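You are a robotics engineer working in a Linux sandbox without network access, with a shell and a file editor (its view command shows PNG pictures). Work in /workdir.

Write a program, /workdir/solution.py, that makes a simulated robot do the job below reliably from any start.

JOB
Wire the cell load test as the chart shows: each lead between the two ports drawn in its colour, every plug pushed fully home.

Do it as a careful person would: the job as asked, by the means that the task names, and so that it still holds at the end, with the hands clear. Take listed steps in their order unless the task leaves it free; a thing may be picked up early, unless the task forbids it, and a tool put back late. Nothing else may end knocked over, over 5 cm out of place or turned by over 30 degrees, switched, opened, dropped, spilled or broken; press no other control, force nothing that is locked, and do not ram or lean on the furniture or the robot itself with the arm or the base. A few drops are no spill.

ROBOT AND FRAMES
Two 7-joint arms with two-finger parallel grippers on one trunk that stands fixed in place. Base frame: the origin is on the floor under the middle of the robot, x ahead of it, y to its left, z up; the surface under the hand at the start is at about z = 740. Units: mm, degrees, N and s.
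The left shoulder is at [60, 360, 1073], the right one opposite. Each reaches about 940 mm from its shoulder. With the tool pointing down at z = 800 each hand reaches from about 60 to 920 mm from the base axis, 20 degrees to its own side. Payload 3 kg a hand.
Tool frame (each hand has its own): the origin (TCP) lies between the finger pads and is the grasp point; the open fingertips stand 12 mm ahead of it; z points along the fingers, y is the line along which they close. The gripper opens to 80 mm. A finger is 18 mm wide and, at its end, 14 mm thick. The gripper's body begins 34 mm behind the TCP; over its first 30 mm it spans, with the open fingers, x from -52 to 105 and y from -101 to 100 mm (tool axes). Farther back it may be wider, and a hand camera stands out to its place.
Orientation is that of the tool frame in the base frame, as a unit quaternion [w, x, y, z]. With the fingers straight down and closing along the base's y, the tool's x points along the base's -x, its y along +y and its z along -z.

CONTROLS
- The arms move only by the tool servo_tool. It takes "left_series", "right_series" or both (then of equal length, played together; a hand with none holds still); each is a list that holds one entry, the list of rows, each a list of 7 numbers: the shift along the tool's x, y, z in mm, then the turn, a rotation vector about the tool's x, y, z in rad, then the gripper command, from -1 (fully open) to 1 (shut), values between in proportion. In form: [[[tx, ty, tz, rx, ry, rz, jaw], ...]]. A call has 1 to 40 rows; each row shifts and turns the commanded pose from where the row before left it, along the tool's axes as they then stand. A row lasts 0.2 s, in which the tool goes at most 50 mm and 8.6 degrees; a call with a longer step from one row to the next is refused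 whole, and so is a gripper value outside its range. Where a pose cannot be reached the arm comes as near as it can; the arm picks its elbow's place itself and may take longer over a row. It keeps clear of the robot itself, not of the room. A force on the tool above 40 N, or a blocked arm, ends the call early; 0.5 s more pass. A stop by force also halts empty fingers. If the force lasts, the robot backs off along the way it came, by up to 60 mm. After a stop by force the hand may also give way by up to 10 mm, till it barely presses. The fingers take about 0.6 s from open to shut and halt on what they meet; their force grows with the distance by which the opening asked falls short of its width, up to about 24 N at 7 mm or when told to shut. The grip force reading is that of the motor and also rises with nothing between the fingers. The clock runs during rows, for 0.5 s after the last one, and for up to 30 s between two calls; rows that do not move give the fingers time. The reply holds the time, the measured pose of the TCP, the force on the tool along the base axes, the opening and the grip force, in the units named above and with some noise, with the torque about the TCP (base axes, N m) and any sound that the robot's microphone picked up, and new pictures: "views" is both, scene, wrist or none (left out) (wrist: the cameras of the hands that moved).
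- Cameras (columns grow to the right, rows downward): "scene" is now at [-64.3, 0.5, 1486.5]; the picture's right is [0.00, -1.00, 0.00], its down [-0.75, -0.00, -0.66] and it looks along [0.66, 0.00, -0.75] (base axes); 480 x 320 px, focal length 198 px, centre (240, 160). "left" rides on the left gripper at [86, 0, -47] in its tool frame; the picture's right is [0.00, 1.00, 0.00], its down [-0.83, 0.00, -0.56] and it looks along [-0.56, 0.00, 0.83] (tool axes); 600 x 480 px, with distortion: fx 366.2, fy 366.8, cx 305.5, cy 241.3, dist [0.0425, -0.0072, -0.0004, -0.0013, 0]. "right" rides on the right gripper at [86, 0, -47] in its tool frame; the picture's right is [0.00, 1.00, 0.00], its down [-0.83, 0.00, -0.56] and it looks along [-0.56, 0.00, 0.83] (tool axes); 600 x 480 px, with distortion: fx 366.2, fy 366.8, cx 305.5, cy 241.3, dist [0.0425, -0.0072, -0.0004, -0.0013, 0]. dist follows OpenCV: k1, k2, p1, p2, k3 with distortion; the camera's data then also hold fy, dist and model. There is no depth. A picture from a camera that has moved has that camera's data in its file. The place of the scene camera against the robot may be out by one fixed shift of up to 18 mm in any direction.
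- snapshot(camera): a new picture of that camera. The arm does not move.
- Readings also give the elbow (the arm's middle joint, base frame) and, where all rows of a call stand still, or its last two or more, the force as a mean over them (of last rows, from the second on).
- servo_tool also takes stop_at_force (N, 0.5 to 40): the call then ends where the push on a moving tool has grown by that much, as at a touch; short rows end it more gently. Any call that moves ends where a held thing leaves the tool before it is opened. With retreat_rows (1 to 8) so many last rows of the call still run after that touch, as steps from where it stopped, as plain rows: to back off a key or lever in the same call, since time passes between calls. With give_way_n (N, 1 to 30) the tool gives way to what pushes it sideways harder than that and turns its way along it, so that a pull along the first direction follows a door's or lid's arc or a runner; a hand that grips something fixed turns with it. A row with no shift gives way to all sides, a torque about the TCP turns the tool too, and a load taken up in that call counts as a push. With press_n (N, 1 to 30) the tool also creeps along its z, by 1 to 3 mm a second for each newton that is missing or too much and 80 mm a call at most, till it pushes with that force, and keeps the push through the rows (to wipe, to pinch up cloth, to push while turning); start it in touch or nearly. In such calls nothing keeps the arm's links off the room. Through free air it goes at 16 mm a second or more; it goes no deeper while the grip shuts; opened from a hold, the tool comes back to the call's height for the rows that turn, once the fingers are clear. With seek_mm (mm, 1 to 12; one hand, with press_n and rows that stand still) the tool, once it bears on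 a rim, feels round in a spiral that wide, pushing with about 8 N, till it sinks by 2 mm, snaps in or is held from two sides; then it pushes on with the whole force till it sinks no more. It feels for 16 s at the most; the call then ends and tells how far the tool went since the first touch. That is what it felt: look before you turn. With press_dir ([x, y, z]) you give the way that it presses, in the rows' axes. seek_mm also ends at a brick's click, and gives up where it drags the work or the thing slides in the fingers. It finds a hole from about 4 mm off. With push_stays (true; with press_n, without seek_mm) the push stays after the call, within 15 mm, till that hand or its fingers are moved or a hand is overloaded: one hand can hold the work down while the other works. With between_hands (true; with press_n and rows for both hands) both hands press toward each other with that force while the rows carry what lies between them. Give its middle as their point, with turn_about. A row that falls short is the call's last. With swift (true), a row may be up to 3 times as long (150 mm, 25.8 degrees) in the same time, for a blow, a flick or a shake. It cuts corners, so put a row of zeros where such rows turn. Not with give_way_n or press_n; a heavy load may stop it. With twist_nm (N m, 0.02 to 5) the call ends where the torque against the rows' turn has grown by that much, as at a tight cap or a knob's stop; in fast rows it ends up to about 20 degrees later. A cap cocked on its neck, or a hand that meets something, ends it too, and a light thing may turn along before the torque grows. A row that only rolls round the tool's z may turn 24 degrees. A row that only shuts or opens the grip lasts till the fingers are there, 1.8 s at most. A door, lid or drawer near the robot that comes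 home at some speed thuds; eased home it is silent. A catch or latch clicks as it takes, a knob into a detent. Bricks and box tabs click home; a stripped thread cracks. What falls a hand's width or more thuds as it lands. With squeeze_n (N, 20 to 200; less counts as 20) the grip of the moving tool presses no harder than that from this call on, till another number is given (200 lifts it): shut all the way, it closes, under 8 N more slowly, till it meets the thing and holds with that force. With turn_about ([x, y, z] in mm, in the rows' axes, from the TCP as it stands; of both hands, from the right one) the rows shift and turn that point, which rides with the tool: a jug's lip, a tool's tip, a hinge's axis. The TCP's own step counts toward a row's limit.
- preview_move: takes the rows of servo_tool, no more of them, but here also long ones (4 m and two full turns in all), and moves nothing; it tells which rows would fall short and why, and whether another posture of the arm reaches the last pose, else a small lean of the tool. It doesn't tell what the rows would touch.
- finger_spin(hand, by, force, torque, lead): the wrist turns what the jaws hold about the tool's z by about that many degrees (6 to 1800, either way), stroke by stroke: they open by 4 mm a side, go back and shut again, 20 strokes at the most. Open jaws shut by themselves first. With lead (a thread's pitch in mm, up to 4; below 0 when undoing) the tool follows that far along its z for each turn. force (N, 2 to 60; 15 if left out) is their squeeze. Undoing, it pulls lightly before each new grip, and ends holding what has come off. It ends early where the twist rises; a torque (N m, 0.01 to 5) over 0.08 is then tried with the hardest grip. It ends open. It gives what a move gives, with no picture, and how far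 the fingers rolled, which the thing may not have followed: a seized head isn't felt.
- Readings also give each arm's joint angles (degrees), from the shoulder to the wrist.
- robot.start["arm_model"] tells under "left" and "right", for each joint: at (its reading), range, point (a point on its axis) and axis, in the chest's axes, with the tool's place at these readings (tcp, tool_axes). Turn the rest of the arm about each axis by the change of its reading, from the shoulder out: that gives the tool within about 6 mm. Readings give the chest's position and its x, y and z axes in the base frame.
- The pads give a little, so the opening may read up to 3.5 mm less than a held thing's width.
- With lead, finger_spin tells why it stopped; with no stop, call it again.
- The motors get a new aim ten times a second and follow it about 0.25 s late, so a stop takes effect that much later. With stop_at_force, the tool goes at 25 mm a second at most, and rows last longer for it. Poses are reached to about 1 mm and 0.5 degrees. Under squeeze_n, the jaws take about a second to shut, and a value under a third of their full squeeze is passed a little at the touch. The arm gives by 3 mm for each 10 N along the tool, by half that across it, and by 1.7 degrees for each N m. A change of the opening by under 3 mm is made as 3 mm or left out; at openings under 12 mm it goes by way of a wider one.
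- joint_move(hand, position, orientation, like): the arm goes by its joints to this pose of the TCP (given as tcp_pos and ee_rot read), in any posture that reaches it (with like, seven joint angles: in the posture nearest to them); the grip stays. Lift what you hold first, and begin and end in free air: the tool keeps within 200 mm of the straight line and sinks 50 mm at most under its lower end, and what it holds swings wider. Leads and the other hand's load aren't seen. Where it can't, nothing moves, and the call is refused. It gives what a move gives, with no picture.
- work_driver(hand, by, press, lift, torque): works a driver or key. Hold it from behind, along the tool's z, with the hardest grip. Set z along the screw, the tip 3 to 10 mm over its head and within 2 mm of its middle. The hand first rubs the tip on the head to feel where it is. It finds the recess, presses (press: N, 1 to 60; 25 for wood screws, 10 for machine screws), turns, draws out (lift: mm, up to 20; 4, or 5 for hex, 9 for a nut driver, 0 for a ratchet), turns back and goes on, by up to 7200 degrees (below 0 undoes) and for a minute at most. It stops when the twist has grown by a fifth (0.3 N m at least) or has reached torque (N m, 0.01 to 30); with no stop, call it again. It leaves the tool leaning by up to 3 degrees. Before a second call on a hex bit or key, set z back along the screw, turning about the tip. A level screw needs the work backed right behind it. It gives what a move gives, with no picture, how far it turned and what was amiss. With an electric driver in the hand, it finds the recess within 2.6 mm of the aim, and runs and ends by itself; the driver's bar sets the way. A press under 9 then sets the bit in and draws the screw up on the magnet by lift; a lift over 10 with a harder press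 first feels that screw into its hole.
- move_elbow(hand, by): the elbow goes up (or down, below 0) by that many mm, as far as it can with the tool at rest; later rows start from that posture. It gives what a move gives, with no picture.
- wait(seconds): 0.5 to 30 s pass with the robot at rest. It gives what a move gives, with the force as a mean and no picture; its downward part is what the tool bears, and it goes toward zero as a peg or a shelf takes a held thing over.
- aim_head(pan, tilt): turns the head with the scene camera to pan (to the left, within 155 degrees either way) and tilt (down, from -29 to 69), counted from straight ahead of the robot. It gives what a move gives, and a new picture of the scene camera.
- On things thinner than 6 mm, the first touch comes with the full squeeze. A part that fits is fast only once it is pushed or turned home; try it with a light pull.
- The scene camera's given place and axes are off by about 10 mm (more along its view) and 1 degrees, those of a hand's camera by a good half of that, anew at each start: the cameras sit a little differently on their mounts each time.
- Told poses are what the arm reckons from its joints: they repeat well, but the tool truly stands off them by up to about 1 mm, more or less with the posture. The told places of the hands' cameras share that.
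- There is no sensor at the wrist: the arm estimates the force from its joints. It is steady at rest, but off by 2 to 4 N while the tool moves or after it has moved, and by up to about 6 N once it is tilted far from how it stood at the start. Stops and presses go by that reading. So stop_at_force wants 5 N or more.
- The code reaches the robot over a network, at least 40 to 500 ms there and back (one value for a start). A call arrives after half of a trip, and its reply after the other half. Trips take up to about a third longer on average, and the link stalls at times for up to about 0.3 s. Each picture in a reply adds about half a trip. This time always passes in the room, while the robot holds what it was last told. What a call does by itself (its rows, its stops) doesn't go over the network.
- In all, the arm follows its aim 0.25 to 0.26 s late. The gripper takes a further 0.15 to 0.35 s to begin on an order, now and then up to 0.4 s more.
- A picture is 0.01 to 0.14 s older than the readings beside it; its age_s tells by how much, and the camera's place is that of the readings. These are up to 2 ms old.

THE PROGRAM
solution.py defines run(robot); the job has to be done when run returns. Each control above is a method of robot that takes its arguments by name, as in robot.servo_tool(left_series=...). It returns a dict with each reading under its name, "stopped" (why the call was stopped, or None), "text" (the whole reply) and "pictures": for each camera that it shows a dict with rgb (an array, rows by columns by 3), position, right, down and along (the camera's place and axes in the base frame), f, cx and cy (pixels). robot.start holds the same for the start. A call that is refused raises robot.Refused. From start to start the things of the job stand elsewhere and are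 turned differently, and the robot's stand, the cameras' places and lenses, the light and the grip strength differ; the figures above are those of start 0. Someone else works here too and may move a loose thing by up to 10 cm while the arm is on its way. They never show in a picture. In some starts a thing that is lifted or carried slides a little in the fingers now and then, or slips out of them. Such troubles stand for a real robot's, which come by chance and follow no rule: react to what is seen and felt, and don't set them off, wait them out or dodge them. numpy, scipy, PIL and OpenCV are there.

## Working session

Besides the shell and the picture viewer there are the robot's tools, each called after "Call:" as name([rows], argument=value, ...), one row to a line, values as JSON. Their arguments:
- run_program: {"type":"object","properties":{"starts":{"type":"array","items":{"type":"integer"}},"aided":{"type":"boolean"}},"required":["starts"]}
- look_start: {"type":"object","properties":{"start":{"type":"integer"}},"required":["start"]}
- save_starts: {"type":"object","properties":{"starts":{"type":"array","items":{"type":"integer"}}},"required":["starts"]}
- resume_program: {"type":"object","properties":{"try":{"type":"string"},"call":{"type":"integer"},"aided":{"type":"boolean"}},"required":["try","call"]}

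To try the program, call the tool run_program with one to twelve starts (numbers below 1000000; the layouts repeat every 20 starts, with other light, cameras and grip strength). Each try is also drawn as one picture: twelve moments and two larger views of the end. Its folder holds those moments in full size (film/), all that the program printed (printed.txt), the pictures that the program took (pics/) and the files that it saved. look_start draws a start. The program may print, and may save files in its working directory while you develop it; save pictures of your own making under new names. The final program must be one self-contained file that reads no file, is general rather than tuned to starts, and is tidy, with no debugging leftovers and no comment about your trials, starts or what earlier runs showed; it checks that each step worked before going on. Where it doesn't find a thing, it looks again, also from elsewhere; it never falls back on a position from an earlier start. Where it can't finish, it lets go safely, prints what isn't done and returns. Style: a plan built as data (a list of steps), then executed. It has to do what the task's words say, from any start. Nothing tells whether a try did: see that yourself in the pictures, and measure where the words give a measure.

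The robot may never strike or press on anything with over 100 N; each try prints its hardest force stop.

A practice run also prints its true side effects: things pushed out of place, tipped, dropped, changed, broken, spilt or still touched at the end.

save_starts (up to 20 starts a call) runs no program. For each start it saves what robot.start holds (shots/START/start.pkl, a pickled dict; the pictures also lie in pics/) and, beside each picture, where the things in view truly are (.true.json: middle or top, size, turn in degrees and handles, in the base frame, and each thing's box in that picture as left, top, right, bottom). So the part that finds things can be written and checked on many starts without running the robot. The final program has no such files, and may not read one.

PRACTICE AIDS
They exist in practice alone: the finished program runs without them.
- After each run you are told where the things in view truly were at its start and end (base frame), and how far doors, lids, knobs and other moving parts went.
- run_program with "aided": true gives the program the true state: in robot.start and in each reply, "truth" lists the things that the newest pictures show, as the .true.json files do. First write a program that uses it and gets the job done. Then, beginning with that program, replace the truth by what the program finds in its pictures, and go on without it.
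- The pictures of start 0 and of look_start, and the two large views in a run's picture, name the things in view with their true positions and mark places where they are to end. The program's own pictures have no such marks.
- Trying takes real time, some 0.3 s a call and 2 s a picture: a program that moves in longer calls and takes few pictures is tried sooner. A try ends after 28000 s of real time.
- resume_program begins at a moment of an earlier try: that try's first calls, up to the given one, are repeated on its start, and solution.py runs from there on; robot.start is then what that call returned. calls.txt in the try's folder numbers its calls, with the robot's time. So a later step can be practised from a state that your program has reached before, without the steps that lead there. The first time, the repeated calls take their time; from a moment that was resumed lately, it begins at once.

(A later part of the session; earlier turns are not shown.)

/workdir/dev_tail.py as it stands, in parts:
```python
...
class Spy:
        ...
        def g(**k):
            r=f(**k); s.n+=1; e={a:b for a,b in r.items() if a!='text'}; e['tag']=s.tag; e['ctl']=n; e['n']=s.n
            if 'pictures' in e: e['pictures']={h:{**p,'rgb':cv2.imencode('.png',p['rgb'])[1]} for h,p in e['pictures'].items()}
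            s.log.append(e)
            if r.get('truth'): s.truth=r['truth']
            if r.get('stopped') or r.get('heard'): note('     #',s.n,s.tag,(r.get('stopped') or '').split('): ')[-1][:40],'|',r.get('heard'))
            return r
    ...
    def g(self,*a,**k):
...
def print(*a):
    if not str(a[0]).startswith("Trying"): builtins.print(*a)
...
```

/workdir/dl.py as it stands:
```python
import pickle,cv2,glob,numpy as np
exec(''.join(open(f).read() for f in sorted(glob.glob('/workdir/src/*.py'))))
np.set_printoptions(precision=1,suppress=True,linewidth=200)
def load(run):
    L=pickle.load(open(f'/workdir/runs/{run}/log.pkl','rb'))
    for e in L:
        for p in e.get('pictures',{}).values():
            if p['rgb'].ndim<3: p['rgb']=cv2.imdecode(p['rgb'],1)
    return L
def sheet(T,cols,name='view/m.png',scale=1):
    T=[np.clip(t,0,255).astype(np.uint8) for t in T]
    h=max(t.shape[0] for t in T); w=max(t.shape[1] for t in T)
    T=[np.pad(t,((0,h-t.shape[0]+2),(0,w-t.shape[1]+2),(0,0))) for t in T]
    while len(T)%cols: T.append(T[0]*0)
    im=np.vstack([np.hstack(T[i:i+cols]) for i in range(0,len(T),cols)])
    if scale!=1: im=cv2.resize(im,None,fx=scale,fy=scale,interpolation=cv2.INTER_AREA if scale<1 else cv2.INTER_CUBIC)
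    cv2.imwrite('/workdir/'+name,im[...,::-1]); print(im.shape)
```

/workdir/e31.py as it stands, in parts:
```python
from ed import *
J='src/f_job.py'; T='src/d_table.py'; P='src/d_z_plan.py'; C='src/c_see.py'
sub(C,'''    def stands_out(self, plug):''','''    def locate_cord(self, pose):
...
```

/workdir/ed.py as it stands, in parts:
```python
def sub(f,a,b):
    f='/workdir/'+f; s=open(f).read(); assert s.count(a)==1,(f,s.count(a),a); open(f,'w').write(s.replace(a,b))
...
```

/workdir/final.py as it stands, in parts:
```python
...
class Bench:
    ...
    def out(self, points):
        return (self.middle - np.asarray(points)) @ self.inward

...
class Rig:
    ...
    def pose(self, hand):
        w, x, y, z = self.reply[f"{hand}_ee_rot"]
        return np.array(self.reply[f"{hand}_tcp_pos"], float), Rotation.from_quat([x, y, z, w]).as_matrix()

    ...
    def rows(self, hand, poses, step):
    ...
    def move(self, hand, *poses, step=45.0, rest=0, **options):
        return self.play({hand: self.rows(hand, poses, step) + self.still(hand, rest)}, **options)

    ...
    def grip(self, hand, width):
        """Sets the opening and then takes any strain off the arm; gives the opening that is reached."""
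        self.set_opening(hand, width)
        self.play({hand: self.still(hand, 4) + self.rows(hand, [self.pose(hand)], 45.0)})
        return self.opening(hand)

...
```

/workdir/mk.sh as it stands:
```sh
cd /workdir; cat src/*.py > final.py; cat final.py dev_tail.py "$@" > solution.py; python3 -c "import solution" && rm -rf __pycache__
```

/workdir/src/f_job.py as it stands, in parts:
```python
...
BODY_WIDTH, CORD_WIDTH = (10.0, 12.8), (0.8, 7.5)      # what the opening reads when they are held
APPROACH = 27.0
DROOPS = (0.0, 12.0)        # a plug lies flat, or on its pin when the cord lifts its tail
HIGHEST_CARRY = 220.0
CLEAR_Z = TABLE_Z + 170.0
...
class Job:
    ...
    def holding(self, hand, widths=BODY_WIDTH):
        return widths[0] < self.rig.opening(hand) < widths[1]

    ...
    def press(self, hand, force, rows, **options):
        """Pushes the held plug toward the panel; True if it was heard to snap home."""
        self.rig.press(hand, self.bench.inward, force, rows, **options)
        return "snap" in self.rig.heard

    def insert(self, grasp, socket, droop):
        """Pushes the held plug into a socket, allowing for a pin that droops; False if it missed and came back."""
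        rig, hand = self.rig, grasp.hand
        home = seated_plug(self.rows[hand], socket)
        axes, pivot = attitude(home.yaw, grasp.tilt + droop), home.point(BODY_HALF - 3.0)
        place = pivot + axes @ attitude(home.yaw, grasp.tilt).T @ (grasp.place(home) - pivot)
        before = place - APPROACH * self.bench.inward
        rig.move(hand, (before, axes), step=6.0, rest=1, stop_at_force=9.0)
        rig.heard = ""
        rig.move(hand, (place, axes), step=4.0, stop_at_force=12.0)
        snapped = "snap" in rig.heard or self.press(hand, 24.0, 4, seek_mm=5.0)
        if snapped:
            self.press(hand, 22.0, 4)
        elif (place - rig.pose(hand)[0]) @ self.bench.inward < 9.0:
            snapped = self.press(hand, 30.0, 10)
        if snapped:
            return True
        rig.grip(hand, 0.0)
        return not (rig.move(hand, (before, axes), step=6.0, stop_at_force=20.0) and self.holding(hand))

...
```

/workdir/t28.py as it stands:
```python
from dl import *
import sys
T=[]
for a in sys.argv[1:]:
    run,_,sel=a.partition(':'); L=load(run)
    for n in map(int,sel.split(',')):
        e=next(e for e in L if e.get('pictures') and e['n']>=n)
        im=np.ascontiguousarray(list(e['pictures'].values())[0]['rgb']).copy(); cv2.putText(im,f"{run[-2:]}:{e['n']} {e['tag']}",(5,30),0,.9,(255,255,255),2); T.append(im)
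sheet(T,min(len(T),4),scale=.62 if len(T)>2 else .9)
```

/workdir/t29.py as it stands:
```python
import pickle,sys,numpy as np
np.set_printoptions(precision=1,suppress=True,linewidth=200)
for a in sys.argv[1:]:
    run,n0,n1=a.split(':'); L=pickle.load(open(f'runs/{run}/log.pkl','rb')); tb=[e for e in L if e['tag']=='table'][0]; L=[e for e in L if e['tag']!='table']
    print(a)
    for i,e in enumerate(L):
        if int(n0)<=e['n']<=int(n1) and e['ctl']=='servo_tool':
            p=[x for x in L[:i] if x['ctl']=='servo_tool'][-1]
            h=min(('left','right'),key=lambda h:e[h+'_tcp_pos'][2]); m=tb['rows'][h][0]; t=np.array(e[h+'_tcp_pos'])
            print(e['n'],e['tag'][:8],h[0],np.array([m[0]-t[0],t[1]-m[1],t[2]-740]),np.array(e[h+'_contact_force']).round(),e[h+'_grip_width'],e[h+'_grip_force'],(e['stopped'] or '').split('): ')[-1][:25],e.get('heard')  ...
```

```bash
cd /workdir && python3 - <<'E'
import glob,re,numpy as np
for f in sorted(glob.glob('runs/02[5-9]*_start*/trace.txt')+glob.glob('runs/03*_start*/trace.txt')):
    for b in re.split(r'\n(?=\[)',open(f).read()):
        if 'plug_in' in b.split('\n')[0]:
            o=re.findall(r'press (\S+)\.0 (\w)\w+ out (\S+)',b); g=re.search(r'along (\S+) tilt (\S+)',b)
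            if o and (len(o)>2 or o[-1][1]=='F' or float(o[-1][2])<11): print(f[5:17],b.split('\n')[0].split()[0],g.groups(),' '.join('/'.join(x) for x in o),'TROUBLE' if 'TROUBLE' in b else '', re.findall(r'\| (\w*pop\w*)',b))
E
```

```text
025_start63/ [64 ('-3.0', '0.0') 24/F/20.7 30/T/10.5  []
025_start63/ [243 ('-3.0', '0.0') 24/F/15.6 30/T/10.5  []
025_start65/ [150 ('2.0', '0.0') 24/F/21.4 30/F/21.2 24/F/20.3 30/F/18.0 TROUBLE []
025_start65/ [282 ('-3.0', '0.0') 24/F/26.4 30/F/26.1 24/F/24.2 30/F/21.8 TROUBLE []
025_start65/ [337 ('-3.0', '0.0') 24/F/29.6 24/F/27.6 30/F/27.3 TROUBLE []
025_start68/ [64 ('-3.0', '6.0') 24/F/25.6 30/F/25.4 24/F/22.0 30/T/16.9  []
025_start69/ [81 ('-3.0', '0.0') 24/F/20.8 30/F/19.9 24/F/30.1 TROUBLE []
026_start65/ [4 ('2.0', '0.0') 24/F/22.1 30/F/21.9 24/T/11.5 22/T/11.4  []
026_start65/ [79 ('-3.0', '0.0') 24/F/26.0 30/F/19.9  []
028_start71/ [64 ('2.0', '0.0') 24/F/15.9 30/T/9.8  []
028_start71/ [81 ('-3.0', '0.0') 24/F/27.9 24/T/16.7 22/T/16.5  []
028_start71/ [131 ('-3.0', '0.0') 24/F/20.9 30/T/9.6  []
028_start71/ [432 ('-3.0', '0.0') 24/F/22.8 30/T/9.8  []
028_start71/ [449 ('-3.0', '0.0') 24/F/19.5 30/T/9.5  []
028_start71/ [483 ('-3.0', '0.0') 24/F/18.6 30/T/9.7  []
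028_start78/ [98 ('2.0', '0.0') 24/T/11.0 22/T/10.8  []
028_start78/ [251 ('-3.0', '0.0') 24/F/25.6 30/F/23.8 24/F/32.1 TROUBLE []
028_start79/ [112 ('2.0', '0.0') 24/T/10.5 22/T/10.2  []
029_start71/ [84 ('-3.0', '0.0') 24/F/21.3 30/T/9.7  []
029_start71/ [110 ('-3.0', '0.0') 24/F/21.1 30/T/10.1  []
030_start83/ [47 ('-3.0', '0.0') 24/F/22.5 30/F/20.4 24/F/30.4 TROUBLE []
030_start84/ [179 ('2.0', '0.0') 24/T/10.0 22/T/10.0  []
030_start86/ [98 ('2.0', '12.0') 24/F/17.0 30/F/14.7 24/F/24.7 TROUBLE []
030_start87/ [64 ('2.0', '0.0') 24/F/16.3 30/T/10.2  []
030_start88/ [64 ('-3.0', '6.0') 24/F/27.2 30/F/26.9 24/T/16.6 22/T/16.5  []
031_start90/ [224 ('-3.0', '0.0') 24/F/21.3 30/F/20.7  []
031_start91/ [99 ('-3.0', '0.0') 24/F/29.0 24/F/27.0 30/F/17.5 TROUBLE []
031_start91/ [174 ('-3.0', '0.0') 24/F/21.2 30/T/10.3  []
031_start91/ [206 ('2.0', '0.0') 24/F/10.2 30/F/10.2 24/F/21.6 30/F/11.6 TROUBLE []
031_start99/ [64 ('-3.0', '0.0') 24/F/20.2 30/T/10.1  []
031_start99/ [121 ('2.0', '0.0') 24/F/14.8 30/T/10.8  []
032_start105 [149 ('2.0', '0.0') 24/F/22.1 30/F/21.8 24/T/11.2 22/T/11.1  []
032_start106 [98 ('2.0', '0.0') 24/F/16.9 30/T/10.3  []
032_start112 [221 ('2.0', '0.0') 24/T/9.7 22/T/9.7  []
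032_start114 [196 ('-3.0', '0.0') 24/F/21.1 30/T/10.2  []
032_start117 [150 ('-3.0', '0.0') 24/F/20.1 30/T/10.4  []
032_start119 [112 ('2.0', '0.0') 24/F/14.7 30/T/9.8  []
```

```bash
cd /workdir && python3 t29.py 031_start91:206:232; grep -A16 "^\[206" runs/031_start91/trace.txt | cut -c1-130; python3 t28.py 031_start91:204,208,232,236
```

```text
031_start91:206:232
207 pick_up r [ 162.8 -134.2  275.5] [ 1.  1. -0.] 79.8 0.1  
208 pick_up r [148.5  79.3  79.5] [1. 2. 1.] 28.1 0.0  
210 reach_do r [151.6  80.   45.9] [-0.  1.  2.] 22.3 0.0  
211 reach_do r [151.3  79.8  15.8] [1. 1. 1.] 22.3 0.0  
212 pick_up r [151.4  79.8  15.9] [0. 1. 1.] 11.1 29.1  
213 carry r [  37.7 -233.4   46. ] [1. 1. 2.] 10.9 29.4  
214 plug_in r [  40.6 -233.8   34.3] [1. 2. 1.] 10.9 29.2  
215 plug_in r [  13.4 -234.5   35.3] [-5. -1.  2.] 10.9 28.7  
216 press r [   9.6 -234.6   35.1] [-1.  0.  0.] 10.9 28.9 it sank and bears again,  
217 press r [   9.6 -234.6   35. ] [-30.   2.   9.] 10.9 28.7  
218 plug_in r [   9.6 -234.6   35. ] [-4.  1.  1.] 10.9 29.0  
219 plug_in r [  39.5 -233.9   34.8] [1. 1. 1.] 10.9 29.0  
220 plug_in r [  41.9 -234.3   31.9] [1. 1. 1.] 10.9 29.1  
221 plug_in r [  22.2 -234.8   30.8] [-1.  1. -4.] 10.9 28.6 the force on the tool cha 
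222 press r [  21.  -234.7   30.6] [-6.  2. -3.] 10.9 28.9  
223 press r [  11.  -234.9   31.3] [-31.   4.   3.] 10.9 28.9  
224 plug_in r [  11.1 -234.9   31.2] [-5.  2. -2.] 10.9 29.1  
225 plug_in r [  41.3 -234.2   33.2] [0. 2. 1.] 10.9 28.7  
226 carry r [ 138.6 -165.5   31.6] [1. 1. 1.] 10.9 29.1  
227 lay_down r [ 121.4 -196.5   16.6] [1. 1. 1.] 10.9 28.9  
228 let_go r [ 121.5 -196.5   16.6] [1. 1. 1.] 20.9 0.1  
229 let_go r [ 120.9 -195.8  169.7] [-1.  2.  0.] 20.9 0.0  
230 survey r [ 161.8 -135.   276.5] [1. 1. 1.] 79.9 0.0  
231 survey l [162.8 135.2 275.5] [-1. -1.  0.] 79.7 0.1  
[206 t=652] plug_in black(147,80,-174) 9
    grasp r along 2.0 tilt 0.0  clutter 1.1  w11.1 
    carried (42,-234,0) True
     # 216 press it sank and bears again, or is held from | None
    press 24.0 False out 10.2
    press 30.0 False out 10.2
     # 221 plug_in the force on the tool changed by as much | None
    press 24.0 False out 21.6
    press 30.0 False out 11.6
    carried black(140,-164,-60) True
   TROUBLE the black plug did not snap into LOAD -
   plan pl-bla9 pl-gre8 sh-gre7 pl-gre7 pl-blu3 pl-blu1
[233 t=772] plug_in black(131,-172,-31) 9
    grasp r along -3.0 tilt 0.0  clutter 0.0  w10.9 
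    carried (42,-234,0) True
     # 242 plug_in the force on the tool changed by as much | None
     # 243 press it sank and bears again, or is held from | snap
(299, 1493, 3)
```

View /workdir/view/m.png

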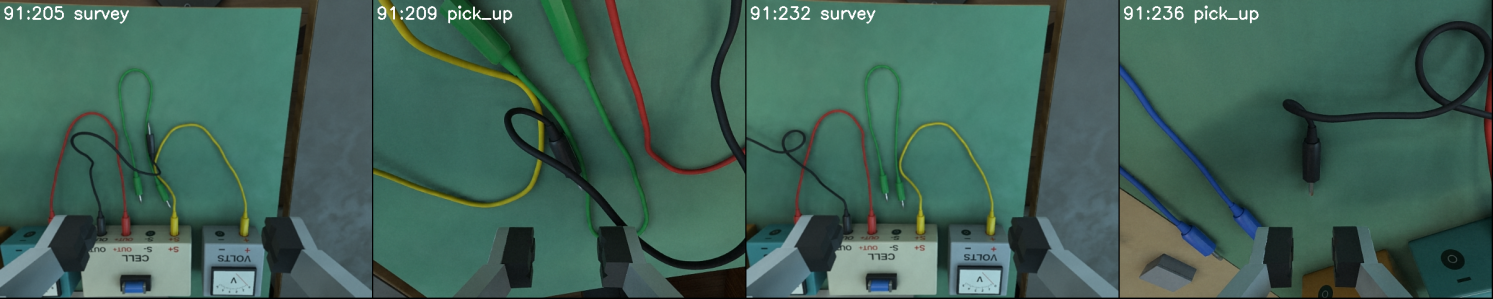

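```bash
cd /workdir && python3 - <<'E'
from ed import sub
sub('src/f_job.py','''APPROACH = 27.0
''','''APPROACH = 27.0
PANEL_TOUCH = 11.5          # with the tool this close to a panel, the fingers may be touching it
''')
sub('src/f_job.py','''    def insert(self, grasp, socket, droop):
''','''    def finish_push(self, hand):
        """If the fingers have come up against the panel, takes the plug farther back and pushes again."""
        rig = self.rig
        if self.rows[hand].out(rig.pose(hand)[0]) < PANEL_TOUCH:
            rig.grip(hand, 17.0)
            here, axes = rig.pose(hand)
            rig.move(hand, (here - 9.0 * self.bench.inward, axes), step=5.0, stop_at_force=15.0)
            rig.grip(hand, 0.0)
            if self.holding(hand):
                self.press(hand, 22.0, 4)

    def insert(self, grasp, socket, droop):
''')
sub('src/f_job.py','''        if snapped:
            return True
        rig.grip(hand, 0.0)
''','''        if snapped:
            self.finish_push(hand)
            return True
        rig.grip(hand, 0.0)
''')
E
sed -n 215,222p runs/032_start112/calls.txt | cut -c1-100; python3 res.py 032_start112 221
```

```text
215 616.6 s servo_tool
216 618.5 s servo_tool
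217 624.4 s servo_tool
218 626.5 s servo_tool
219 629.7 s servo_tool
220 629.8 s snapshot
221 630.1 s snapshot
222 634.5 s servo_tool
```

Call:
resume_program(try="runs/032_start112", call=219)

```text
start 112: the program ran to its end; ended at 794 s after 56 calls; force stops 0; side effects: none; picture: runs/034_start112/film.png
truly, at the start (base frame, mm): yellow test lead middle [482.0, -126.0, 743.0]; yellow test plug middle [605.0, -112.0, 746.0], turned -96.0 degrees; yellow test plug middle [600.0, -164.0, 746.0], turned -96.0 degrees; blue test lead middle [469.0, -304.0, 743.0]; blue test plug middle [586.0, -341.0, 746.0], turned -120.0 degrees; blue test plug middle [560.0, -386.0, 746.0], turned -120.0 degrees; red test lead middle [547.0, -45.0, 743.0]; red test plug middle [669.0, -28.0, 746.0], turned -94.0 degrees; red test plug middle [665.0, -80.0, 746.0], turned -94.0 degrees; green test lead middle [444.0, -4.0, 743.0]; green test plug middle [567.0, 8.0, 746.0], turned -97.0 degrees; green test plug middle [561.0, -44.0, 746.0], turned -97.0 degrees; black test lead middle [495.0, -221.0, 743.0]; black test plug middle [618.0, -213.0, 746.0], turned -99.0 degrees; black test plug middle [611.0, -265.0, 746.0], turned -99.0 degrees; orange director element middle [537.0, -506.0, 753.0], turned -87.0 degrees
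truly, at the end (base frame, mm): yellow test lead middle [602.0, 43.0, 750.0]; yellow test plug middle [718.0, 96.0, 766.0], turned -90.0 degrees; yellow test plug middle [718.0, -20.0, 766.0], turned -90.0 degrees; blue test lead middle [613.0, -6.0, 752.0]; blue test plug middle [718.0, -60.0, 766.0], turned -90.0 degrees; blue test plug middle [718.0, 56.0, 766.0], turned -90.0 degrees; red test lead middle [601.0, -160.0, 753.0]; red test plug middle [719.0, -100.0, 766.0], turned -90.0 degrees; red test plug middle [719.0, -216.0, 766.0], turned -90.0 degrees; green test lead middle [600.0, -296.0, 752.0]; green test plug middle [719.0, -256.0, 766.0], turned -90.0 degrees; green test plug middle [719.0, -332.0, 766.0], turned -90.0 degrees; black test lead middle [616.0, -255.0, 752.0]; black test plug middle [719.0, -140.0, 766.0], turned -90.0 degrees; black test plug middle [719.0, -372.0, 766.0], turned -90.0 degrees; orange director element middle [537.0, -506.0, 753.0], turned -87.0 degrees
All ten plugs are home as the chart shows.
```

```bash
cd /workdir && grep -v stands_out runs/034_start112/trace.txt | cut -c1-120; python3 t29.py 034_start112:12:24; sh mk.sh; cp -r src src_v8
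```

```text
[0 t=630] restore
[0 t=630] wire
   plan pl-blu3 pl-blu1
[4 t=632] plug_in blue(143,-199,-29) 3
    grasp r along 2.0 tilt 0.0  clutter 0.3  w10.9 back65
    carried (42,78,0) True
     # 15 press it sank and bears again, or is held from | snap
    press 24.0 True out 9.8
    press 22.0 True out 9.8
    press 22.0 True out 18.3
   plan pl-blu1
[26 t=705] plug_in blue(164,-200,-85) 1
    grasp r along -3.0 tilt 0.0  clutter 0.0  w10.9 
    carried (43,194,0) True
     # 36 press it sank and bears again, or is held from | snap
    press 24.0 True out 16.0
    press 22.0 True out 15.9
   plan 
real 93
034_start112:12:24
12 carry r [40.9 78.6 47.1] [-2. -1. -0.] 10.9 35.7  
13 plug_in r [40.7 77.6 35.8] [-0. -2.  0.] 10.9 35.9  
14 plug_in r [15.7 78.  35.4] [-9. -3.  0.] 10.9 36.4  
15 press r [ 9.9 77.5 35.8] [-2. -1.  1.] 10.9 35.7 it sank and bears again,  snap
16 press r [ 9.9 77.6 35.8] [-22.  -6.   6.] 10.9 36.1  
17 plug_in r [ 9.9 77.6 35.9] [-0. -1. -1.] 16.7 0.0  
18 plug_in r [18.6 78.  35.8] [ 0. -1. -0.] 16.7 0.0  
19 plug_in r [18.7 78.1 35.7] [ 0. -0. -0.] 10.9 35.7  
20 press r [18.4 78.1 35.5] [-23.  -6.   7.] 10.9 35.9  
21 let_go r [16.3 77.3 34.7] [-2. -2.  0.] 20.7 0.0  
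22 let_go r [ 16.4  77.6 170.5] [-2. -0. -3.] 20.7 0.0  
23 survey r [ 163.6 -135.2  275.2] [ 0.  0. -1.] 79.9 0.1  
24 survey r [ 163.4 -134.9  275. ] [-0. -0. -1.] 79.9 0.1  
```

Call:
run_program(starts=[102,103,104,107,108,109,110,111,115,116,118,126])

```text
start 102: the program ran to its end; ended at 764 s after 261 calls; force stops 0; side effects: none; picture: runs/035_start102/film.png
truly, at the start (base frame, mm): yellow test lead middle [516.0, -22.0, 743.0]; yellow test plug middle [637.0, 1.0, 746.0], turned -92.0 degrees; yellow test plug middle [636.0, -51.0, 746.0], turned -91.0 degrees; blue test lead middle [438.0, -76.0, 741.0]; blue test plug middle [561.0, -60.0, 746.0], turned -88.0 degrees; blue test plug middle [555.0, -111.0, 746.0], turned -96.0 degrees; red test lead middle [562.0, 63.0, 743.0]; red test plug middle [681.0, 94.0, 746.0], turned -88.0 degrees; red test plug middle [684.0, 42.0, 746.0], turned -87.0 degrees; green test lead middle [567.0, 305.0, 743.0]; green test plug middle [683.0, 264.0, 746.0], turned -122.0 degrees; green test plug middle [656.0, 220.0, 746.0], turned -122.0 degrees; black test lead middle [582.0, -92.0, 742.0]; black test plug middle [706.0, -65.0, 746.0], turned -111.0 degrees; black test plug middle [687.0, -113.0, 746.0], turned -111.0 degrees; orange director element middle [587.0, -356.0, 753.0], turned -87.0 degrees
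truly, at the end (base frame, mm): yellow test lead middle [651.0, 189.0, 752.0]; yellow test plug middle [768.0, 130.0, 766.0], turned -90.0 degrees; blue test lead middle [651.0, 151.0, 753.0]; blue test plug middle [768.0, 90.0, 766.0], turned -91.0 degrees; red test lead middle [651.0, -9.0, 753.0]; red test plug middle [768.0, 50.0, 766.0], turned -90.0 degrees; red test plug middle [768.0, -66.0, 766.0], turned -90.0 degrees; green test lead middle [650.0, -147.0, 752.0]; green test plug middle [768.0, -106.0, 766.0], turned -90.0 degrees; green test plug middle [768.0, -182.0, 766.0], turned -90.0 degrees; black test lead middle [668.0, -116.0, 752.0]; black test plug middle [768.0, 10.0, 766.0], turned -90.0 degrees; black test plug middle [768.0, -222.0, 766.0], turned -90.0 degrees; aerial boom middle [485.0, -566.0, 747.0], turned -90.0 degrees; green director element middle [587.0, -417.0, 753.0], turned -94.0 degrees; black dipole element middle [587.0, -479.0, 757.0], turned -88.0 degrees
All ten plugs are home as the chart shows.

start 103: the program ran to its end; ended at 728 s after 259 calls; force stops 0; side effects: none; picture: runs/035_start103/film.png
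truly, at the start (base frame, mm): yellow test lead middle [520.0, -44.0, 743.0]; yellow test plug middle [637.0, -3.0, 746.0], turned -83.0 degrees; yellow test plug middle [642.0, -53.0, 746.0], turned -83.0 degrees; blue test lead middle [436.0, -187.0, 743.0]; blue test plug middle [558.0, -167.0, 746.0], turned -93.0 degrees; blue test plug middle [555.0, -219.0, 746.0], turned -93.0 degrees; red test lead middle [466.0, 62.0, 744.0]; red test plug middle [583.0, 99.0, 746.0], turned -82.0 degrees; red test plug middle [589.0, 47.0, 746.0], turned -86.0 degrees; green test lead middle [496.0, 121.0, 743.0]; green test plug middle [595.0, 194.0, 746.0], turned -65.0 degrees; green test plug middle [617.0, 147.0, 746.0], turned -68.0 degrees; black test lead middle [548.0, -98.0, 743.0]; black test plug middle [670.0, -104.0, 746.0], turned -101.0 degrees; black test plug middle [658.0, -154.0, 746.0], turned -106.0 degrees; orange director element middle [537.0, -406.0, 753.0], turned -87.0 degrees
truly, at the end (base frame, mm): yellow test lead middle [613.0, 148.0, 756.0]; yellow test plug middle [718.0, 196.0, 766.0], turned -90.0 degrees; yellow test plug middle [718.0, 80.0, 766.0], turned -90.0 degrees; blue test lead middle [613.0, 94.0, 751.0]; blue test plug middle [718.0, 40.0, 766.0], turned -90.0 degrees; blue test plug middle [718.0, 156.0, 766.0], turned -90.0 degrees; red test lead middle [601.0, -60.0, 753.0]; red test plug middle [718.0, 0.0, 766.0], turned -90.0 degrees; red test plug middle [719.0, -116.0, 766.0], turned -90.0 degrees; green test lead middle [600.0, -187.0, 752.0]; green test plug middle [718.0, -156.0, 766.0], turned -90.0 degrees; green test plug middle [719.0, -232.0, 766.0], turned -90.0 degrees; black test lead middle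 [615.0, -157.0, 752.0]; black test plug middle [718.0, -40.0, 766.0], turned -89.0 degrees; black test plug middle [719.0, -272.0, 766.0], turned -90.0 degrees; orange director element middle [537.0, -406.0, 753.0], turned -87.0 degrees
All ten plugs are home as the chart shows.

start 104: the program ran to its end; ended at 850 s after 299 calls; force stops 0; side effects: none; picture: runs/035_start104/film.png
truly, at the start (base frame, mm): yellow test lead middle [491.0, -64.0, 743.0]; yellow test plug middle [614.0, -67.0, 746.0], turned -103.0 degrees; yellow test plug middle [602.0, -118.0, 746.0], turned -103.0 degrees; blue test lead middle [426.0, -354.0, 743.0]; blue test plug middle [509.0, -263.0, 746.0], turned -54.0 degrees; blue test plug middle [539.0, -305.0, 746.0], turned -54.0 degrees; red test lead middle [414.0, -24.0, 744.0]; red test plug middle [526.0, 34.0, 746.0], turned -74.0 degrees; red test plug middle [535.0, -19.0, 746.0], turned -73.0 degrees; green test lead middle [443.0, 106.0, 743.0]; green test plug middle [564.0, 131.0, 746.0], turned -91.0 degrees; green test plug middle [563.0, 79.0, 746.0], turned -91.0 degrees; black test lead middle [501.0, -265.0, 743.0]; black test plug middle [618.0, -226.0, 746.0], turned -84.0 degrees; black test plug middle [624.0, -277.0, 746.0], turned -84.0 degrees; orange director element middle [487.0, -456.0, 753.0], turned -87.0 degrees
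truly, at the end (base frame, mm): yellow test lead middle [555.0, 103.0, 752.0]; yellow test plug middle [668.0, 146.0, 766.0], turned -90.0 degrees; yellow test plug middle [668.0, 30.0, 766.0], turned -90.0 degrees; blue test lead middle [563.0, 47.0, 753.0]; blue test plug middle [668.0, -10.0, 766.0], turned -90.0 degrees; blue test plug middle [668.0, 106.0, 766.0], turned -90.0 degrees; red test lead middle [551.0, -107.0, 754.0]; red test plug middle [668.0, -50.0, 766.0], turned -90.0 degrees; red test plug middle [669.0, -166.0, 766.0], turned -90.0 degrees; green test lead middle [549.0, -250.0, 757.0]; green test plug middle [669.0, -206.0, 766.0], turned -90.0 degrees; green test plug middle [669.0, -282.0, 766.0], turned -90.0 degrees; black test lead middle [566.0, -207.0, 756.0]; black test plug middle [669.0, -90.0, 766.0], turned -90.0 degrees; black test plug middle [668.0, -322.0, 766.0], turned -90.0 degrees; orange director element middle [487.0, -456.0, 753.0], turned -87.0 degrees
All ten plugs are home as the chart shows.

start 107: the program ran to its end; ended at 692 s after 232 calls; force stops 0; side effects: none; picture: runs/035_start107/film.png
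truly, at the start (base frame, mm): yellow test lead middle [491.0, -58.0, 743.0]; yellow test plug middle [614.0, -47.0, 746.0], turned -97.0 degrees; yellow test plug middle [608.0, -98.0, 746.0], turned -97.0 degrees; blue test lead middle [454.0, -313.0, 743.0]; blue test plug middle [574.0, -283.0, 746.0], turned -88.0 degrees; blue test plug middle [575.0, -335.0, 746.0], turned -88.0 degrees; red test lead middle [481.0, 27.0, 743.0]; red test plug middle [595.0, 74.0, 746.0], turned -80.0 degrees; red test plug middle [604.0, 22.0, 746.0], turned -80.0 degrees; green test lead middle [458.0, 199.0, 743.0]; green test plug middle [580.0, 218.0, 746.0], turned -93.0 degrees; green test plug middle [577.0, 166.0, 746.0], turned -93.0 degrees; black test lead middle [396.0, -113.0, 743.0]; black test plug middle [518.0, -97.0, 746.0], turned -95.0 degrees; black test plug middle [514.0, -149.0, 746.0], turned -95.0 degrees; dipole lid middle [592.0, -405.0, 746.0], turned -82.0 degrees
truly, at the end (base frame, mm): yellow test lead middle [552.0, 141.0, 751.0]; yellow test plug middle [668.0, 196.0, 766.0], turned -90.0 degrees; yellow test plug middle [668.0, 80.0, 766.0], turned -90.0 degrees; blue test lead middle [563.0, 93.0, 753.0]; blue test plug middle [668.0, 40.0, 766.0], turned -90.0 degrees; blue test plug middle [668.0, 156.0, 766.0], turned -90.0 degrees; red test lead middle [551.0, -59.0, 752.0]; red test plug middle [668.0, 0.0, 766.0], turned -90.0 degrees; red test plug middle [669.0, -116.0, 766.0], turned -90.0 degrees; green test lead middle [550.0, -195.0, 750.0]; green test plug middle [669.0, -156.0, 766.0], turned -90.0 degrees; green test plug middle [669.0, -232.0, 766.0], turned -90.0 degrees; black test lead middle [565.0, -155.0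, 753.0]; black test plug middle [669.0, -40.0, 766.0], turned -90.0 degrees; black test plug middle [669.0, -272.0, 766.0], turned -90.0 degrees; orange director element middle [487.0, -406.0, 753.0], turned -87.0 degrees
All ten plugs are home as the chart shows.

start 108: the program ran to its end; ended at 793 s after 274 calls; force stops 0; side effects: none; picture: runs/035_start108/film.png
truly, at the start (base frame, mm): yellow test lead middle [604.0, -16.0, 745.0]; yellow test plug middle [716.0, 34.0, 746.0], turned -78.0 degrees; yellow test plug middle [726.0, -17.0, 746.0], turned -78.0 degrees; blue test lead middle [551.0, -290.0, 743.0]; blue test plug middle [648.0, -213.0, 746.0], turned -64.0 degrees; blue test plug middle [670.0, -260.0, 746.0], turned -64.0 degrees; red test lead middle [519.0, 90.0, 743.0]; red test plug middle [630.0, 145.0, 746.0], turned -76.0 degrees; red test plug middle [641.0, 94.0, 746.0], turned -76.0 degrees; green test lead middle [538.0, 195.0, 743.0]; green test plug middle [654.0, 237.0, 746.0], turned -82.0 degrees; green test plug middle [661.0, 185.0, 746.0], turned -82.0 degrees; black test lead middle [454.0, 30.0, 742.0]; black test plug middle [576.0, 46.0, 746.0], turned -93.0 degrees; black test plug middle [572.0, -5.0, 746.0], turned -98.0 degrees; orange director element middle [587.0, -356.0, 753.0], turned -87.0 degrees
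truly, at the end (base frame, mm): yellow test lead middle [671.0, 183.0, 753.0]; yellow test plug middle [768.0, 130.0, 766.0], turned -90.0 degrees; blue test lead middle [651.0, 143.0, 752.0]; blue test plug middle [768.0, 90.0, 766.0], turned -90.0 degrees; red test lead middle [652.0, -13.0, 751.0]; red test plug middle [768.0, 50.0, 766.0], turned -90.0 degrees; red test plug middle [769.0, -66.0, 766.0], turned -90.0 degrees; green test lead middle [650.0, -146.0, 750.0]; green test plug middle [769.0, -106.0, 766.0], turned -90.0 degrees; green test plug middle [769.0, -182.0, 766.0], turned -90.0 degrees; black test lead middle [665.0, -105.0, 754.0]; black test plug middle [768.0, 10.0, 766.0], turned -90.0 degrees; black test plug middle [768.0, -222.0, 766.0], turned -90.0 degrees; aerial boom middle [485.0, -566.0, 747.0], turned -90.0 degrees; green director element middle [587.0, -417.0, 753.0], turned -94.0 degrees; black dipole element middle [587.0, -478.0, 757.0], turned -88.0 degrees
All ten plugs are home as the chart shows.

start 109: the program ran to its end; ended at 986 s after 442 calls; force stops 5, the hardest at 61 N; side effects: none; picture: runs/035_start109/film.png
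truly, at the start (base frame, mm): yellow test lead middle [511.0, 55.0, 743.0]; yellow test plug middle [632.0, 70.0, 746.0], turned -92.0 degrees; yellow test plug middle [631.0, 18.0, 746.0], turned -93.0 degrees; blue test lead middle [402.0, -146.0, 743.0]; blue test plug middle [525.0, -133.0, 746.0], turned -96.0 degrees; blue test plug middle [519.0, -184.0, 746.0], turned -96.0 degrees; red test lead middle [430.0, 206.0, 744.0]; red test plug middle [553.0, 196.0, 746.0], turned -104.0 degrees; red test plug middle [538.0, 147.0, 746.0], turned -109.0 degrees; green test lead middle [447.0, 265.0, 743.0]; green test plug middle [566.0, 297.0, 746.0], turned -86.0 degrees; green test plug middle [569.0, 245.0, 746.0], turned -93.0 degrees; black test lead middle [435.0, -15.0, 743.0]; black test plug middle [558.0, -5.0, 746.0], turned -94.0 degrees; black test plug middle [550.0, -50.0, 746.0], turned -96.0 degrees; orange director element middle [487.0, -306.0, 753.0], turned -87.0 degrees
truly, at the end (base frame, mm): yellow test lead middle [588.0, -53.0, 756.0]; yellow test plug middle [652.0, 22.0, 746.0], turned -77.0 degrees; yellow test plug middle [686.0, 23.0, 746.0], turned -70.0 degrees; blue test lead middle [562.0, 196.0, 752.0]; blue test plug middle [668.0, 140.0, 766.0], turned -90.0 degrees; blue test plug middle [668.0, 256.0, 766.0], turned -90.0 degrees; red test lead middle [551.0, 39.0, 758.0]; red test plug middle [668.0, 100.0, 766.0], turned -90.0 degrees; red test plug middle [668.0, -16.0, 766.0], turned -90.0 degrees; green test lead middle [550.0, -89.0, 766.0]; green test plug middle [669.0, -56.0, 766.0], turned -90.0 degrees; green test plug middle [668.0, -132.0, 766.0], turned -90.0 degrees; black test lead middle [606.0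, -30.0, 756.0]; black test plug middle [658.0, 61.0, 765.0], turned -90.0 degrees; black test plug middle [668.0, -172.0, 766.0], turned -90.0 degrees; orange director element middle [487.0, -306.0, 753.0], turned -87.0 degrees
CRASH ntimeError('too many troubles')
                                              ^^^^^^^^^^^^^^^^^^^^^^^^^^^^^^^^^^^^^^^
RuntimeError: too many troubles

start 110: the program ran to its end; ended at 745 s after 271 calls; force stops 0; side effects: none; picture: runs/035_start110/film.png
truly, at the start (base frame, mm): yellow test lead middle [468.0, -61.0, 743.0]; yellow test plug middle [588.0, -36.0, 746.0], turned -91.0 degrees; yellow test plug middle [588.0, -88.0, 746.0], turned -91.0 degrees; blue test lead middle [497.0, -232.0, 743.0]; blue test plug middle [618.0, -255.0, 746.0], turned -114.0 degrees; blue test plug middle [597.0, -303.0, 746.0], turned -110.0 degrees; red test lead middle [448.0, 96.0, 743.0]; red test plug middle [569.0, 70.0, 746.0], turned -114.0 degrees; red test plug middle [547.0, 23.0, 746.0], turned -114.0 degrees; green test lead middle [444.0, 253.0, 743.0]; green test plug middle [562.0, 216.0, 746.0], turned -120.0 degrees; green test plug middle [536.0, 171.0, 746.0], turned -120.0 degrees; black test lead middle [454.0, -208.0, 744.0]; black test plug middle [556.0, -139.0, 746.0], turned -69.0 degrees; black test plug middle [576.0, -187.0, 746.0], turned -67.0 degrees; orange director element middle [487.0, -406.0, 753.0], turned -87.0 degrees
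truly, at the end (base frame, mm): yellow test lead middle [578.0, 104.0, 750.0]; yellow test plug middle [668.0, 196.0, 766.0], turned -89.0 degrees; yellow test plug middle [668.0, 80.0, 766.0], turned -90.0 degrees; blue test lead middle [563.0, 92.0, 753.0]; blue test plug middle [668.0, 40.0, 766.0], turned -90.0 degrees; blue test plug middle [668.0, 156.0, 766.0], turned -90.0 degrees; red test lead middle [555.0, -71.0, 752.0]; red test plug middle [668.0, 0.0, 766.0], turned -90.0 degrees; red test plug middle [669.0, -116.0, 766.0], turned -90.0 degrees; green test lead middle [550.0, -192.0, 752.0]; green test plug middle [669.0, -156.0, 766.0], turned -90.0 degrees; green test plug middle [669.0, -232.0, 766.0], turned -90.0 degrees; black test lead middle [566.0, -155.0, 752.0]; black test plug middle [668.0, -40.0, 766.0], turned -90.0 degrees; black test plug middle [669.0, -272.0, 766.0], turned -90.0 degrees; orange director element middle [487.0, -406.0, 753.0], turned -87.0 degrees
All ten plugs are home as the chart shows.

start 111: the program ran to its end; ended at 1185 s after 373 calls; force stops 0; side effects: none; picture: runs/035_start111/film.png
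truly, at the start (base frame, mm): yellow test lead middle [532.0, -145.0, 743.0]; yellow test plug middle [651.0, -122.0, 746.0], turned -97.0 degrees; yellow test plug middle [654.0, -174.0, 746.0], turned -89.0 degrees; blue test lead middle [562.0, -401.0, 743.0]; blue test plug middle [684.0, -390.0, 746.0], turned -97.0 degrees; blue test plug middle [678.0, -441.0, 746.0], turned -97.0 degrees; red test lead middle [524.0, -39.0, 744.0]; red test plug middle [646.0, -32.0, 746.0], turned -98.0 degrees; red test plug middle [639.0, -83.0, 746.0], turned -99.0 degrees; green test lead middle [593.0, -37.0, 743.0]; green test plug middle [716.0, -31.0, 746.0], turned -100.0 degrees; green test plug middle [707.0, -82.0, 746.0], turned -100.0 degrees; black test lead middle [502.0, -167.0, 743.0]; black test plug middle [615.0, -219.0, 746.0], turned -130.0 degrees; black test plug middle [581.0, -259.0, 746.0], turned -121.0 degrees; orange director element middle [587.0, -506.0, 753.0], turned -87.0 degrees
truly, at the end (base frame, mm): yellow test lead middle [665.0, 2.0, 753.0]; yellow test plug middle [768.0, 96.0, 766.0], turned -90.0 degrees; yellow test plug middle [768.0, -20.0, 766.0], turned 55.0 degrees; blue test lead middle [662.0, -5.0, 755.0]; blue test plug middle [768.0, -60.0, 766.0], turned -90.0 degrees; blue test plug middle [768.0, 56.0, 766.0], turned -90.0 degrees; red test lead middle [654.0, -169.0, 752.0]; red test plug middle [768.0, -100.0, 766.0], turned -90.0 degrees; red test plug middle [768.0, -216.0, 766.0], turned -90.0 degrees; green test lead middle [650.0, -298.0, 752.0]; green test plug middle [768.0, -256.0, 766.0], turned -90.0 degrees; green test plug middle [768.0, -332.0, 766.0], turned -90.0 degrees; black test lead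 middle [732.0, -258.0, 753.0]; black test plug middle [768.0, -140.0, 766.0], turned -90.0 degrees; black test plug middle [768.0, -372.0, 766.0], turned 90.0 degrees; orange director element middle [587.0, -506.0, 753.0], turned -87.0 degrees
All ten plugs are home as the chart shows.

start 115: the program ran to its end; ended at 793 s after 273 calls; force stops 0; side effects: none; picture: runs/035_start115/film.png
truly, at the start (base frame, mm): yellow test lead middle [538.0, 1.0, 743.0]; yellow test plug middle [659.0, 25.0, 746.0], turned -91.0 degrees; yellow test plug middle [658.0, -27.0, 746.0], turned -91.0 degrees; blue test lead middle [511.0, -242.0, 743.0]; blue test plug middle [628.0, -206.0, 746.0], turned -85.0 degrees; blue test plug middle [633.0, -258.0, 746.0], turned -85.0 degrees; red test lead middle [453.0, 38.0, 744.0]; red test plug middle [584.0, 53.0, 746.0], turned -95.0 degrees; red test plug middle [561.0, 0.0, 746.0], turned -89.0 degrees; green test lead middle [502.0, 265.0, 743.0]; green test plug middle [625.0, 279.0, 746.0], turned -96.0 degrees; green test plug middle [619.0, 227.0, 746.0], turned -96.0 degrees; black test lead middle [533.0, -114.0, 743.0]; black test plug middle [655.0, -93.0, 746.0], turned -92.0 degrees; black test plug middle [653.0, -145.0, 746.0], turned -92.0 degrees; orange director element middle [537.0, -356.0, 753.0], turned -87.0 degrees
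truly, at the end (base frame, mm): yellow test lead middle [602.0, 199.0, 753.0]; yellow test plug middle [718.0, 130.0, 766.0], turned -90.0 degrees; blue test lead middle [602.0, 141.0, 751.0]; blue test plug middle [718.0, 90.0, 766.0], turned -90.0 degrees; red test lead middle [601.0, -7.0, 752.0]; red test plug middle [718.0, 50.0, 766.0], turned -90.0 degrees; red test plug middle [718.0, -66.0, 766.0], turned -90.0 degrees; green test lead middle [600.0, -140.0, 752.0]; green test plug middle [718.0, -106.0, 766.0], turned -91.0 degrees; green test plug middle [719.0, -182.0, 766.0], turned -90.0 degrees; black test lead middle [616.0, -106.0, 753.0]; black test plug middle [718.0, 10.0, 766.0], turned -90.0 degrees; black test plug middle [719.0, -222.0, 766.0], turned -90.0 degrees; green director element middle [537.0, -417.0, 753.0], turned -94.0 degrees; black dipole element middle [537.0, -478.0, 757.0], turned -88.0 degrees; orange director element middle [537.0, -356.0, 753.0], turned -87.0 degrees
All ten plugs are home as the chart shows.

start 116: the program ran to its end; ended at 779 s after 272 calls; force stops 0; side effects: none; picture: runs/035_start116/film.png
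truly, at the start (base frame, mm): yellow test lead middle [463.0, -21.0, 743.0]; yellow test plug middle [573.0, 35.0, 746.0], turned -76.0 degrees; yellow test plug middle [586.0, -16.0, 746.0], turned -77.0 degrees; blue test lead middle [376.0, -252.0, 743.0]; blue test plug middle [470.0, -174.0, 746.0], turned -62.0 degrees; blue test plug middle [495.0, -220.0, 746.0], turned -62.0 degrees; red test lead middle [423.0, 126.0, 743.0]; red test plug middle [545.0, 145.0, 746.0], turned -94.0 degrees; red test plug middle [541.0, 93.0, 746.0], turned -94.0 degrees; green test lead middle [497.0, 217.0, 743.0]; green test plug middle [613.0, 260.0, 746.0], turned -82.0 degrees; green test plug middle [620.0, 209.0, 746.0], turned -82.0 degrees; black test lead middle [420.0, -74.0, 743.0]; black test plug middle [542.0, -63.0, 746.0], turned -97.0 degrees; black test plug middle [537.0, -115.0, 746.0], turned -98.0 degrees; orange director element middle [487.0, -356.0, 753.0], turned -87.0 degrees
truly, at the end (base frame, mm): yellow test lead middle [551.0, 184.0, 752.0]; yellow test plug middle [668.0, 130.0, 766.0], turned -90.0 degrees; blue test lead middle [561.0, 143.0, 752.0]; blue test plug middle [668.0, 90.0, 766.0], turned -90.0 degrees; red test lead middle [552.0, -17.0, 754.0]; red test plug middle [668.0, 50.0, 766.0], turned -90.0 degrees; red test plug middle [668.0, -66.0, 766.0], turned -90.0 degrees; green test lead middle [550.0, -147.0, 752.0]; green test plug middle [668.0, -106.0, 766.0], turned -89.0 degrees; green test plug middle [669.0, -182.0, 766.0], turned -90.0 degrees; black test lead middle [565.0, -105.0, 752.0]; black test plug middle [668.0, 10.0, 766.0], turned -90.0 degrees; black test plug middle [669.0, -222.0, 766.0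], turned -90.0 degrees; green director element middle [487.0, -417.0, 753.0], turned -94.0 degrees; black dipole element middle [487.0, -478.0, 757.0], turned -88.0 degrees; orange director element middle [487.0, -356.0, 753.0], turned -87.0 degrees
All ten plugs are home as the chart shows.

start 118: the program ran to its end; ended at 739 s after 248 calls; force stops 0; side effects: none; picture: runs/035_start118/film.png
truly, at the start (base frame, mm): yellow test lead middle [426.0, -63.0, 744.0]; yellow test plug middle [544.0, -74.0, 746.0], turned -108.0 degrees; yellow test plug middle [538.0, -120.0, 746.0], turned -107.0 degrees; blue test lead middle [431.0, -337.0, 743.0]; blue test plug middle [541.0, -283.0, 746.0], turned -76.0 degrees; blue test plug middle [554.0, -333.0, 746.0], turned -76.0 degrees; red test lead middle [473.0, -6.0, 744.0]; red test plug middle [589.0, 36.0, 746.0], turned -81.0 degrees; red test plug middle [596.0, -16.0, 746.0], turned -85.0 degrees; green test lead middle [418.0, 152.0, 743.0]; green test plug middle [539.0, 132.0, 746.0], turned -112.0 degrees; green test plug middle [520.0, 84.0, 746.0], turned -112.0 degrees; black test lead middle [430.0, -228.0, 743.0]; black test plug middle [535.0, -164.0, 746.0], turned -71.0 degrees; black test plug middle [552.0, -213.0, 746.0], turned -71.0 degrees; dipole lid middle [592.0, -455.0, 746.0], turned -82.0 degrees
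truly, at the end (base frame, mm): yellow test lead middle [611.0, 34.0, 760.0]; yellow test plug middle [668.0, 30.0, 766.0], turned 90.0 degrees; yellow test plug middle [668.0, 146.0, 766.0], turned -89.0 degrees; blue test lead middle [562.0, 47.0, 756.0]; blue test plug middle [668.0, -10.0, 766.0], turned -90.0 degrees; blue test plug middle [668.0, 106.0, 766.0], turned -90.0 degrees; red test lead middle [614.0, -51.0, 764.0]; red test plug middle [668.0, -50.0, 766.0], turned 90.0 degrees; red test plug middle [669.0, -166.0, 766.0], turned 90.0 degrees; green test lead middle [550.0, -244.0, 752.0]; green test plug middle [669.0, -206.0, 766.0], turned -90.0 degrees; green test plug middle [669.0, -282.0, 766.0], turned -90.0 degrees; black test lead middle [566.0, -206.0, 751.0]; black test plug middle [669.0, -90.0, 766.0], turned -90.0 degrees; black test plug middle [669.0, -322.0, 766.0], turned -90.0 degrees; orange director element middle [487.0, -456.0, 753.0], turned -87.0 degrees
All ten plugs are home as the chart shows.

start 126: the program ran to its end; ended at 870 s after 287 calls; force stops 0; side effects: none; picture: runs/035_start126/film.png
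truly, at the start (base frame, mm): yellow test lead middle [460.0, -127.0, 743.0]; yellow test plug middle [582.0, -137.0, 746.0], turned -105.0 degrees; yellow test plug middle [569.0, -187.0, 746.0], turned -105.0 degrees; blue test lead middle [466.0, -406.0, 743.0]; blue test plug middle [577.0, -353.0, 746.0], turned -77.0 degrees; blue test plug middle [589.0, -404.0, 746.0], turned -77.0 degrees; red test lead middle [496.0, -94.0, 743.0]; red test plug middle [600.0, -30.0, 746.0], turned -72.0 degrees; red test plug middle [619.0, -79.0, 746.0], turned -71.0 degrees; green test lead middle [477.0, 35.0, 743.0]; green test plug middle [593.0, 76.0, 746.0], turned -82.0 degrees; green test plug middle [600.0, 25.0, 746.0], turned -82.0 degrees; black test lead middle [418.0, -202.0, 743.0]; black test plug middle [537.0, -235.0, 746.0], turned -118.0 degrees; black test plug middle [512.0, -281.0, 746.0], turned -118.0 degrees; orange director element middle [487.0, -506.0, 753.0], turned -87.0 degrees
truly, at the end (base frame, mm): yellow test lead middle [557.0, 31.0, 762.0]; yellow test plug middle [669.0, -20.0, 766.0], turned -92.0 degrees; yellow test plug middle [668.0, 96.0, 766.0], turned -90.0 degrees; blue test lead middle [563.0, -1.0, 752.0]; blue test plug middle [668.0, -60.0, 766.0], turned -90.0 degrees; blue test plug middle [668.0, 56.0, 766.0], turned -91.0 degrees; red test lead middle [552.0, -152.0, 752.0]; red test plug middle [669.0, -100.0, 766.0], turned -90.0 degrees; red test plug middle [669.0, -216.0, 766.0], turned -90.0 degrees; green test lead middle [550.0, -295.0, 750.0]; green test plug middle [669.0, -256.0, 766.0], turned -90.0 degrees; green test plug middle [669.0, -332.0, 766.0], turned -90.0 degrees; black test lead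 middle [566.0, -253.0, 755.0]; black test plug middle [669.0, -140.0, 766.0], turned -90.0 degrees; black test plug middle [669.0, -372.0, 766.0], turned -91.0 degrees; orange director element middle [487.0, -506.0, 753.0], turned -87.0 degrees
All ten plugs are home as the chart shows.
```

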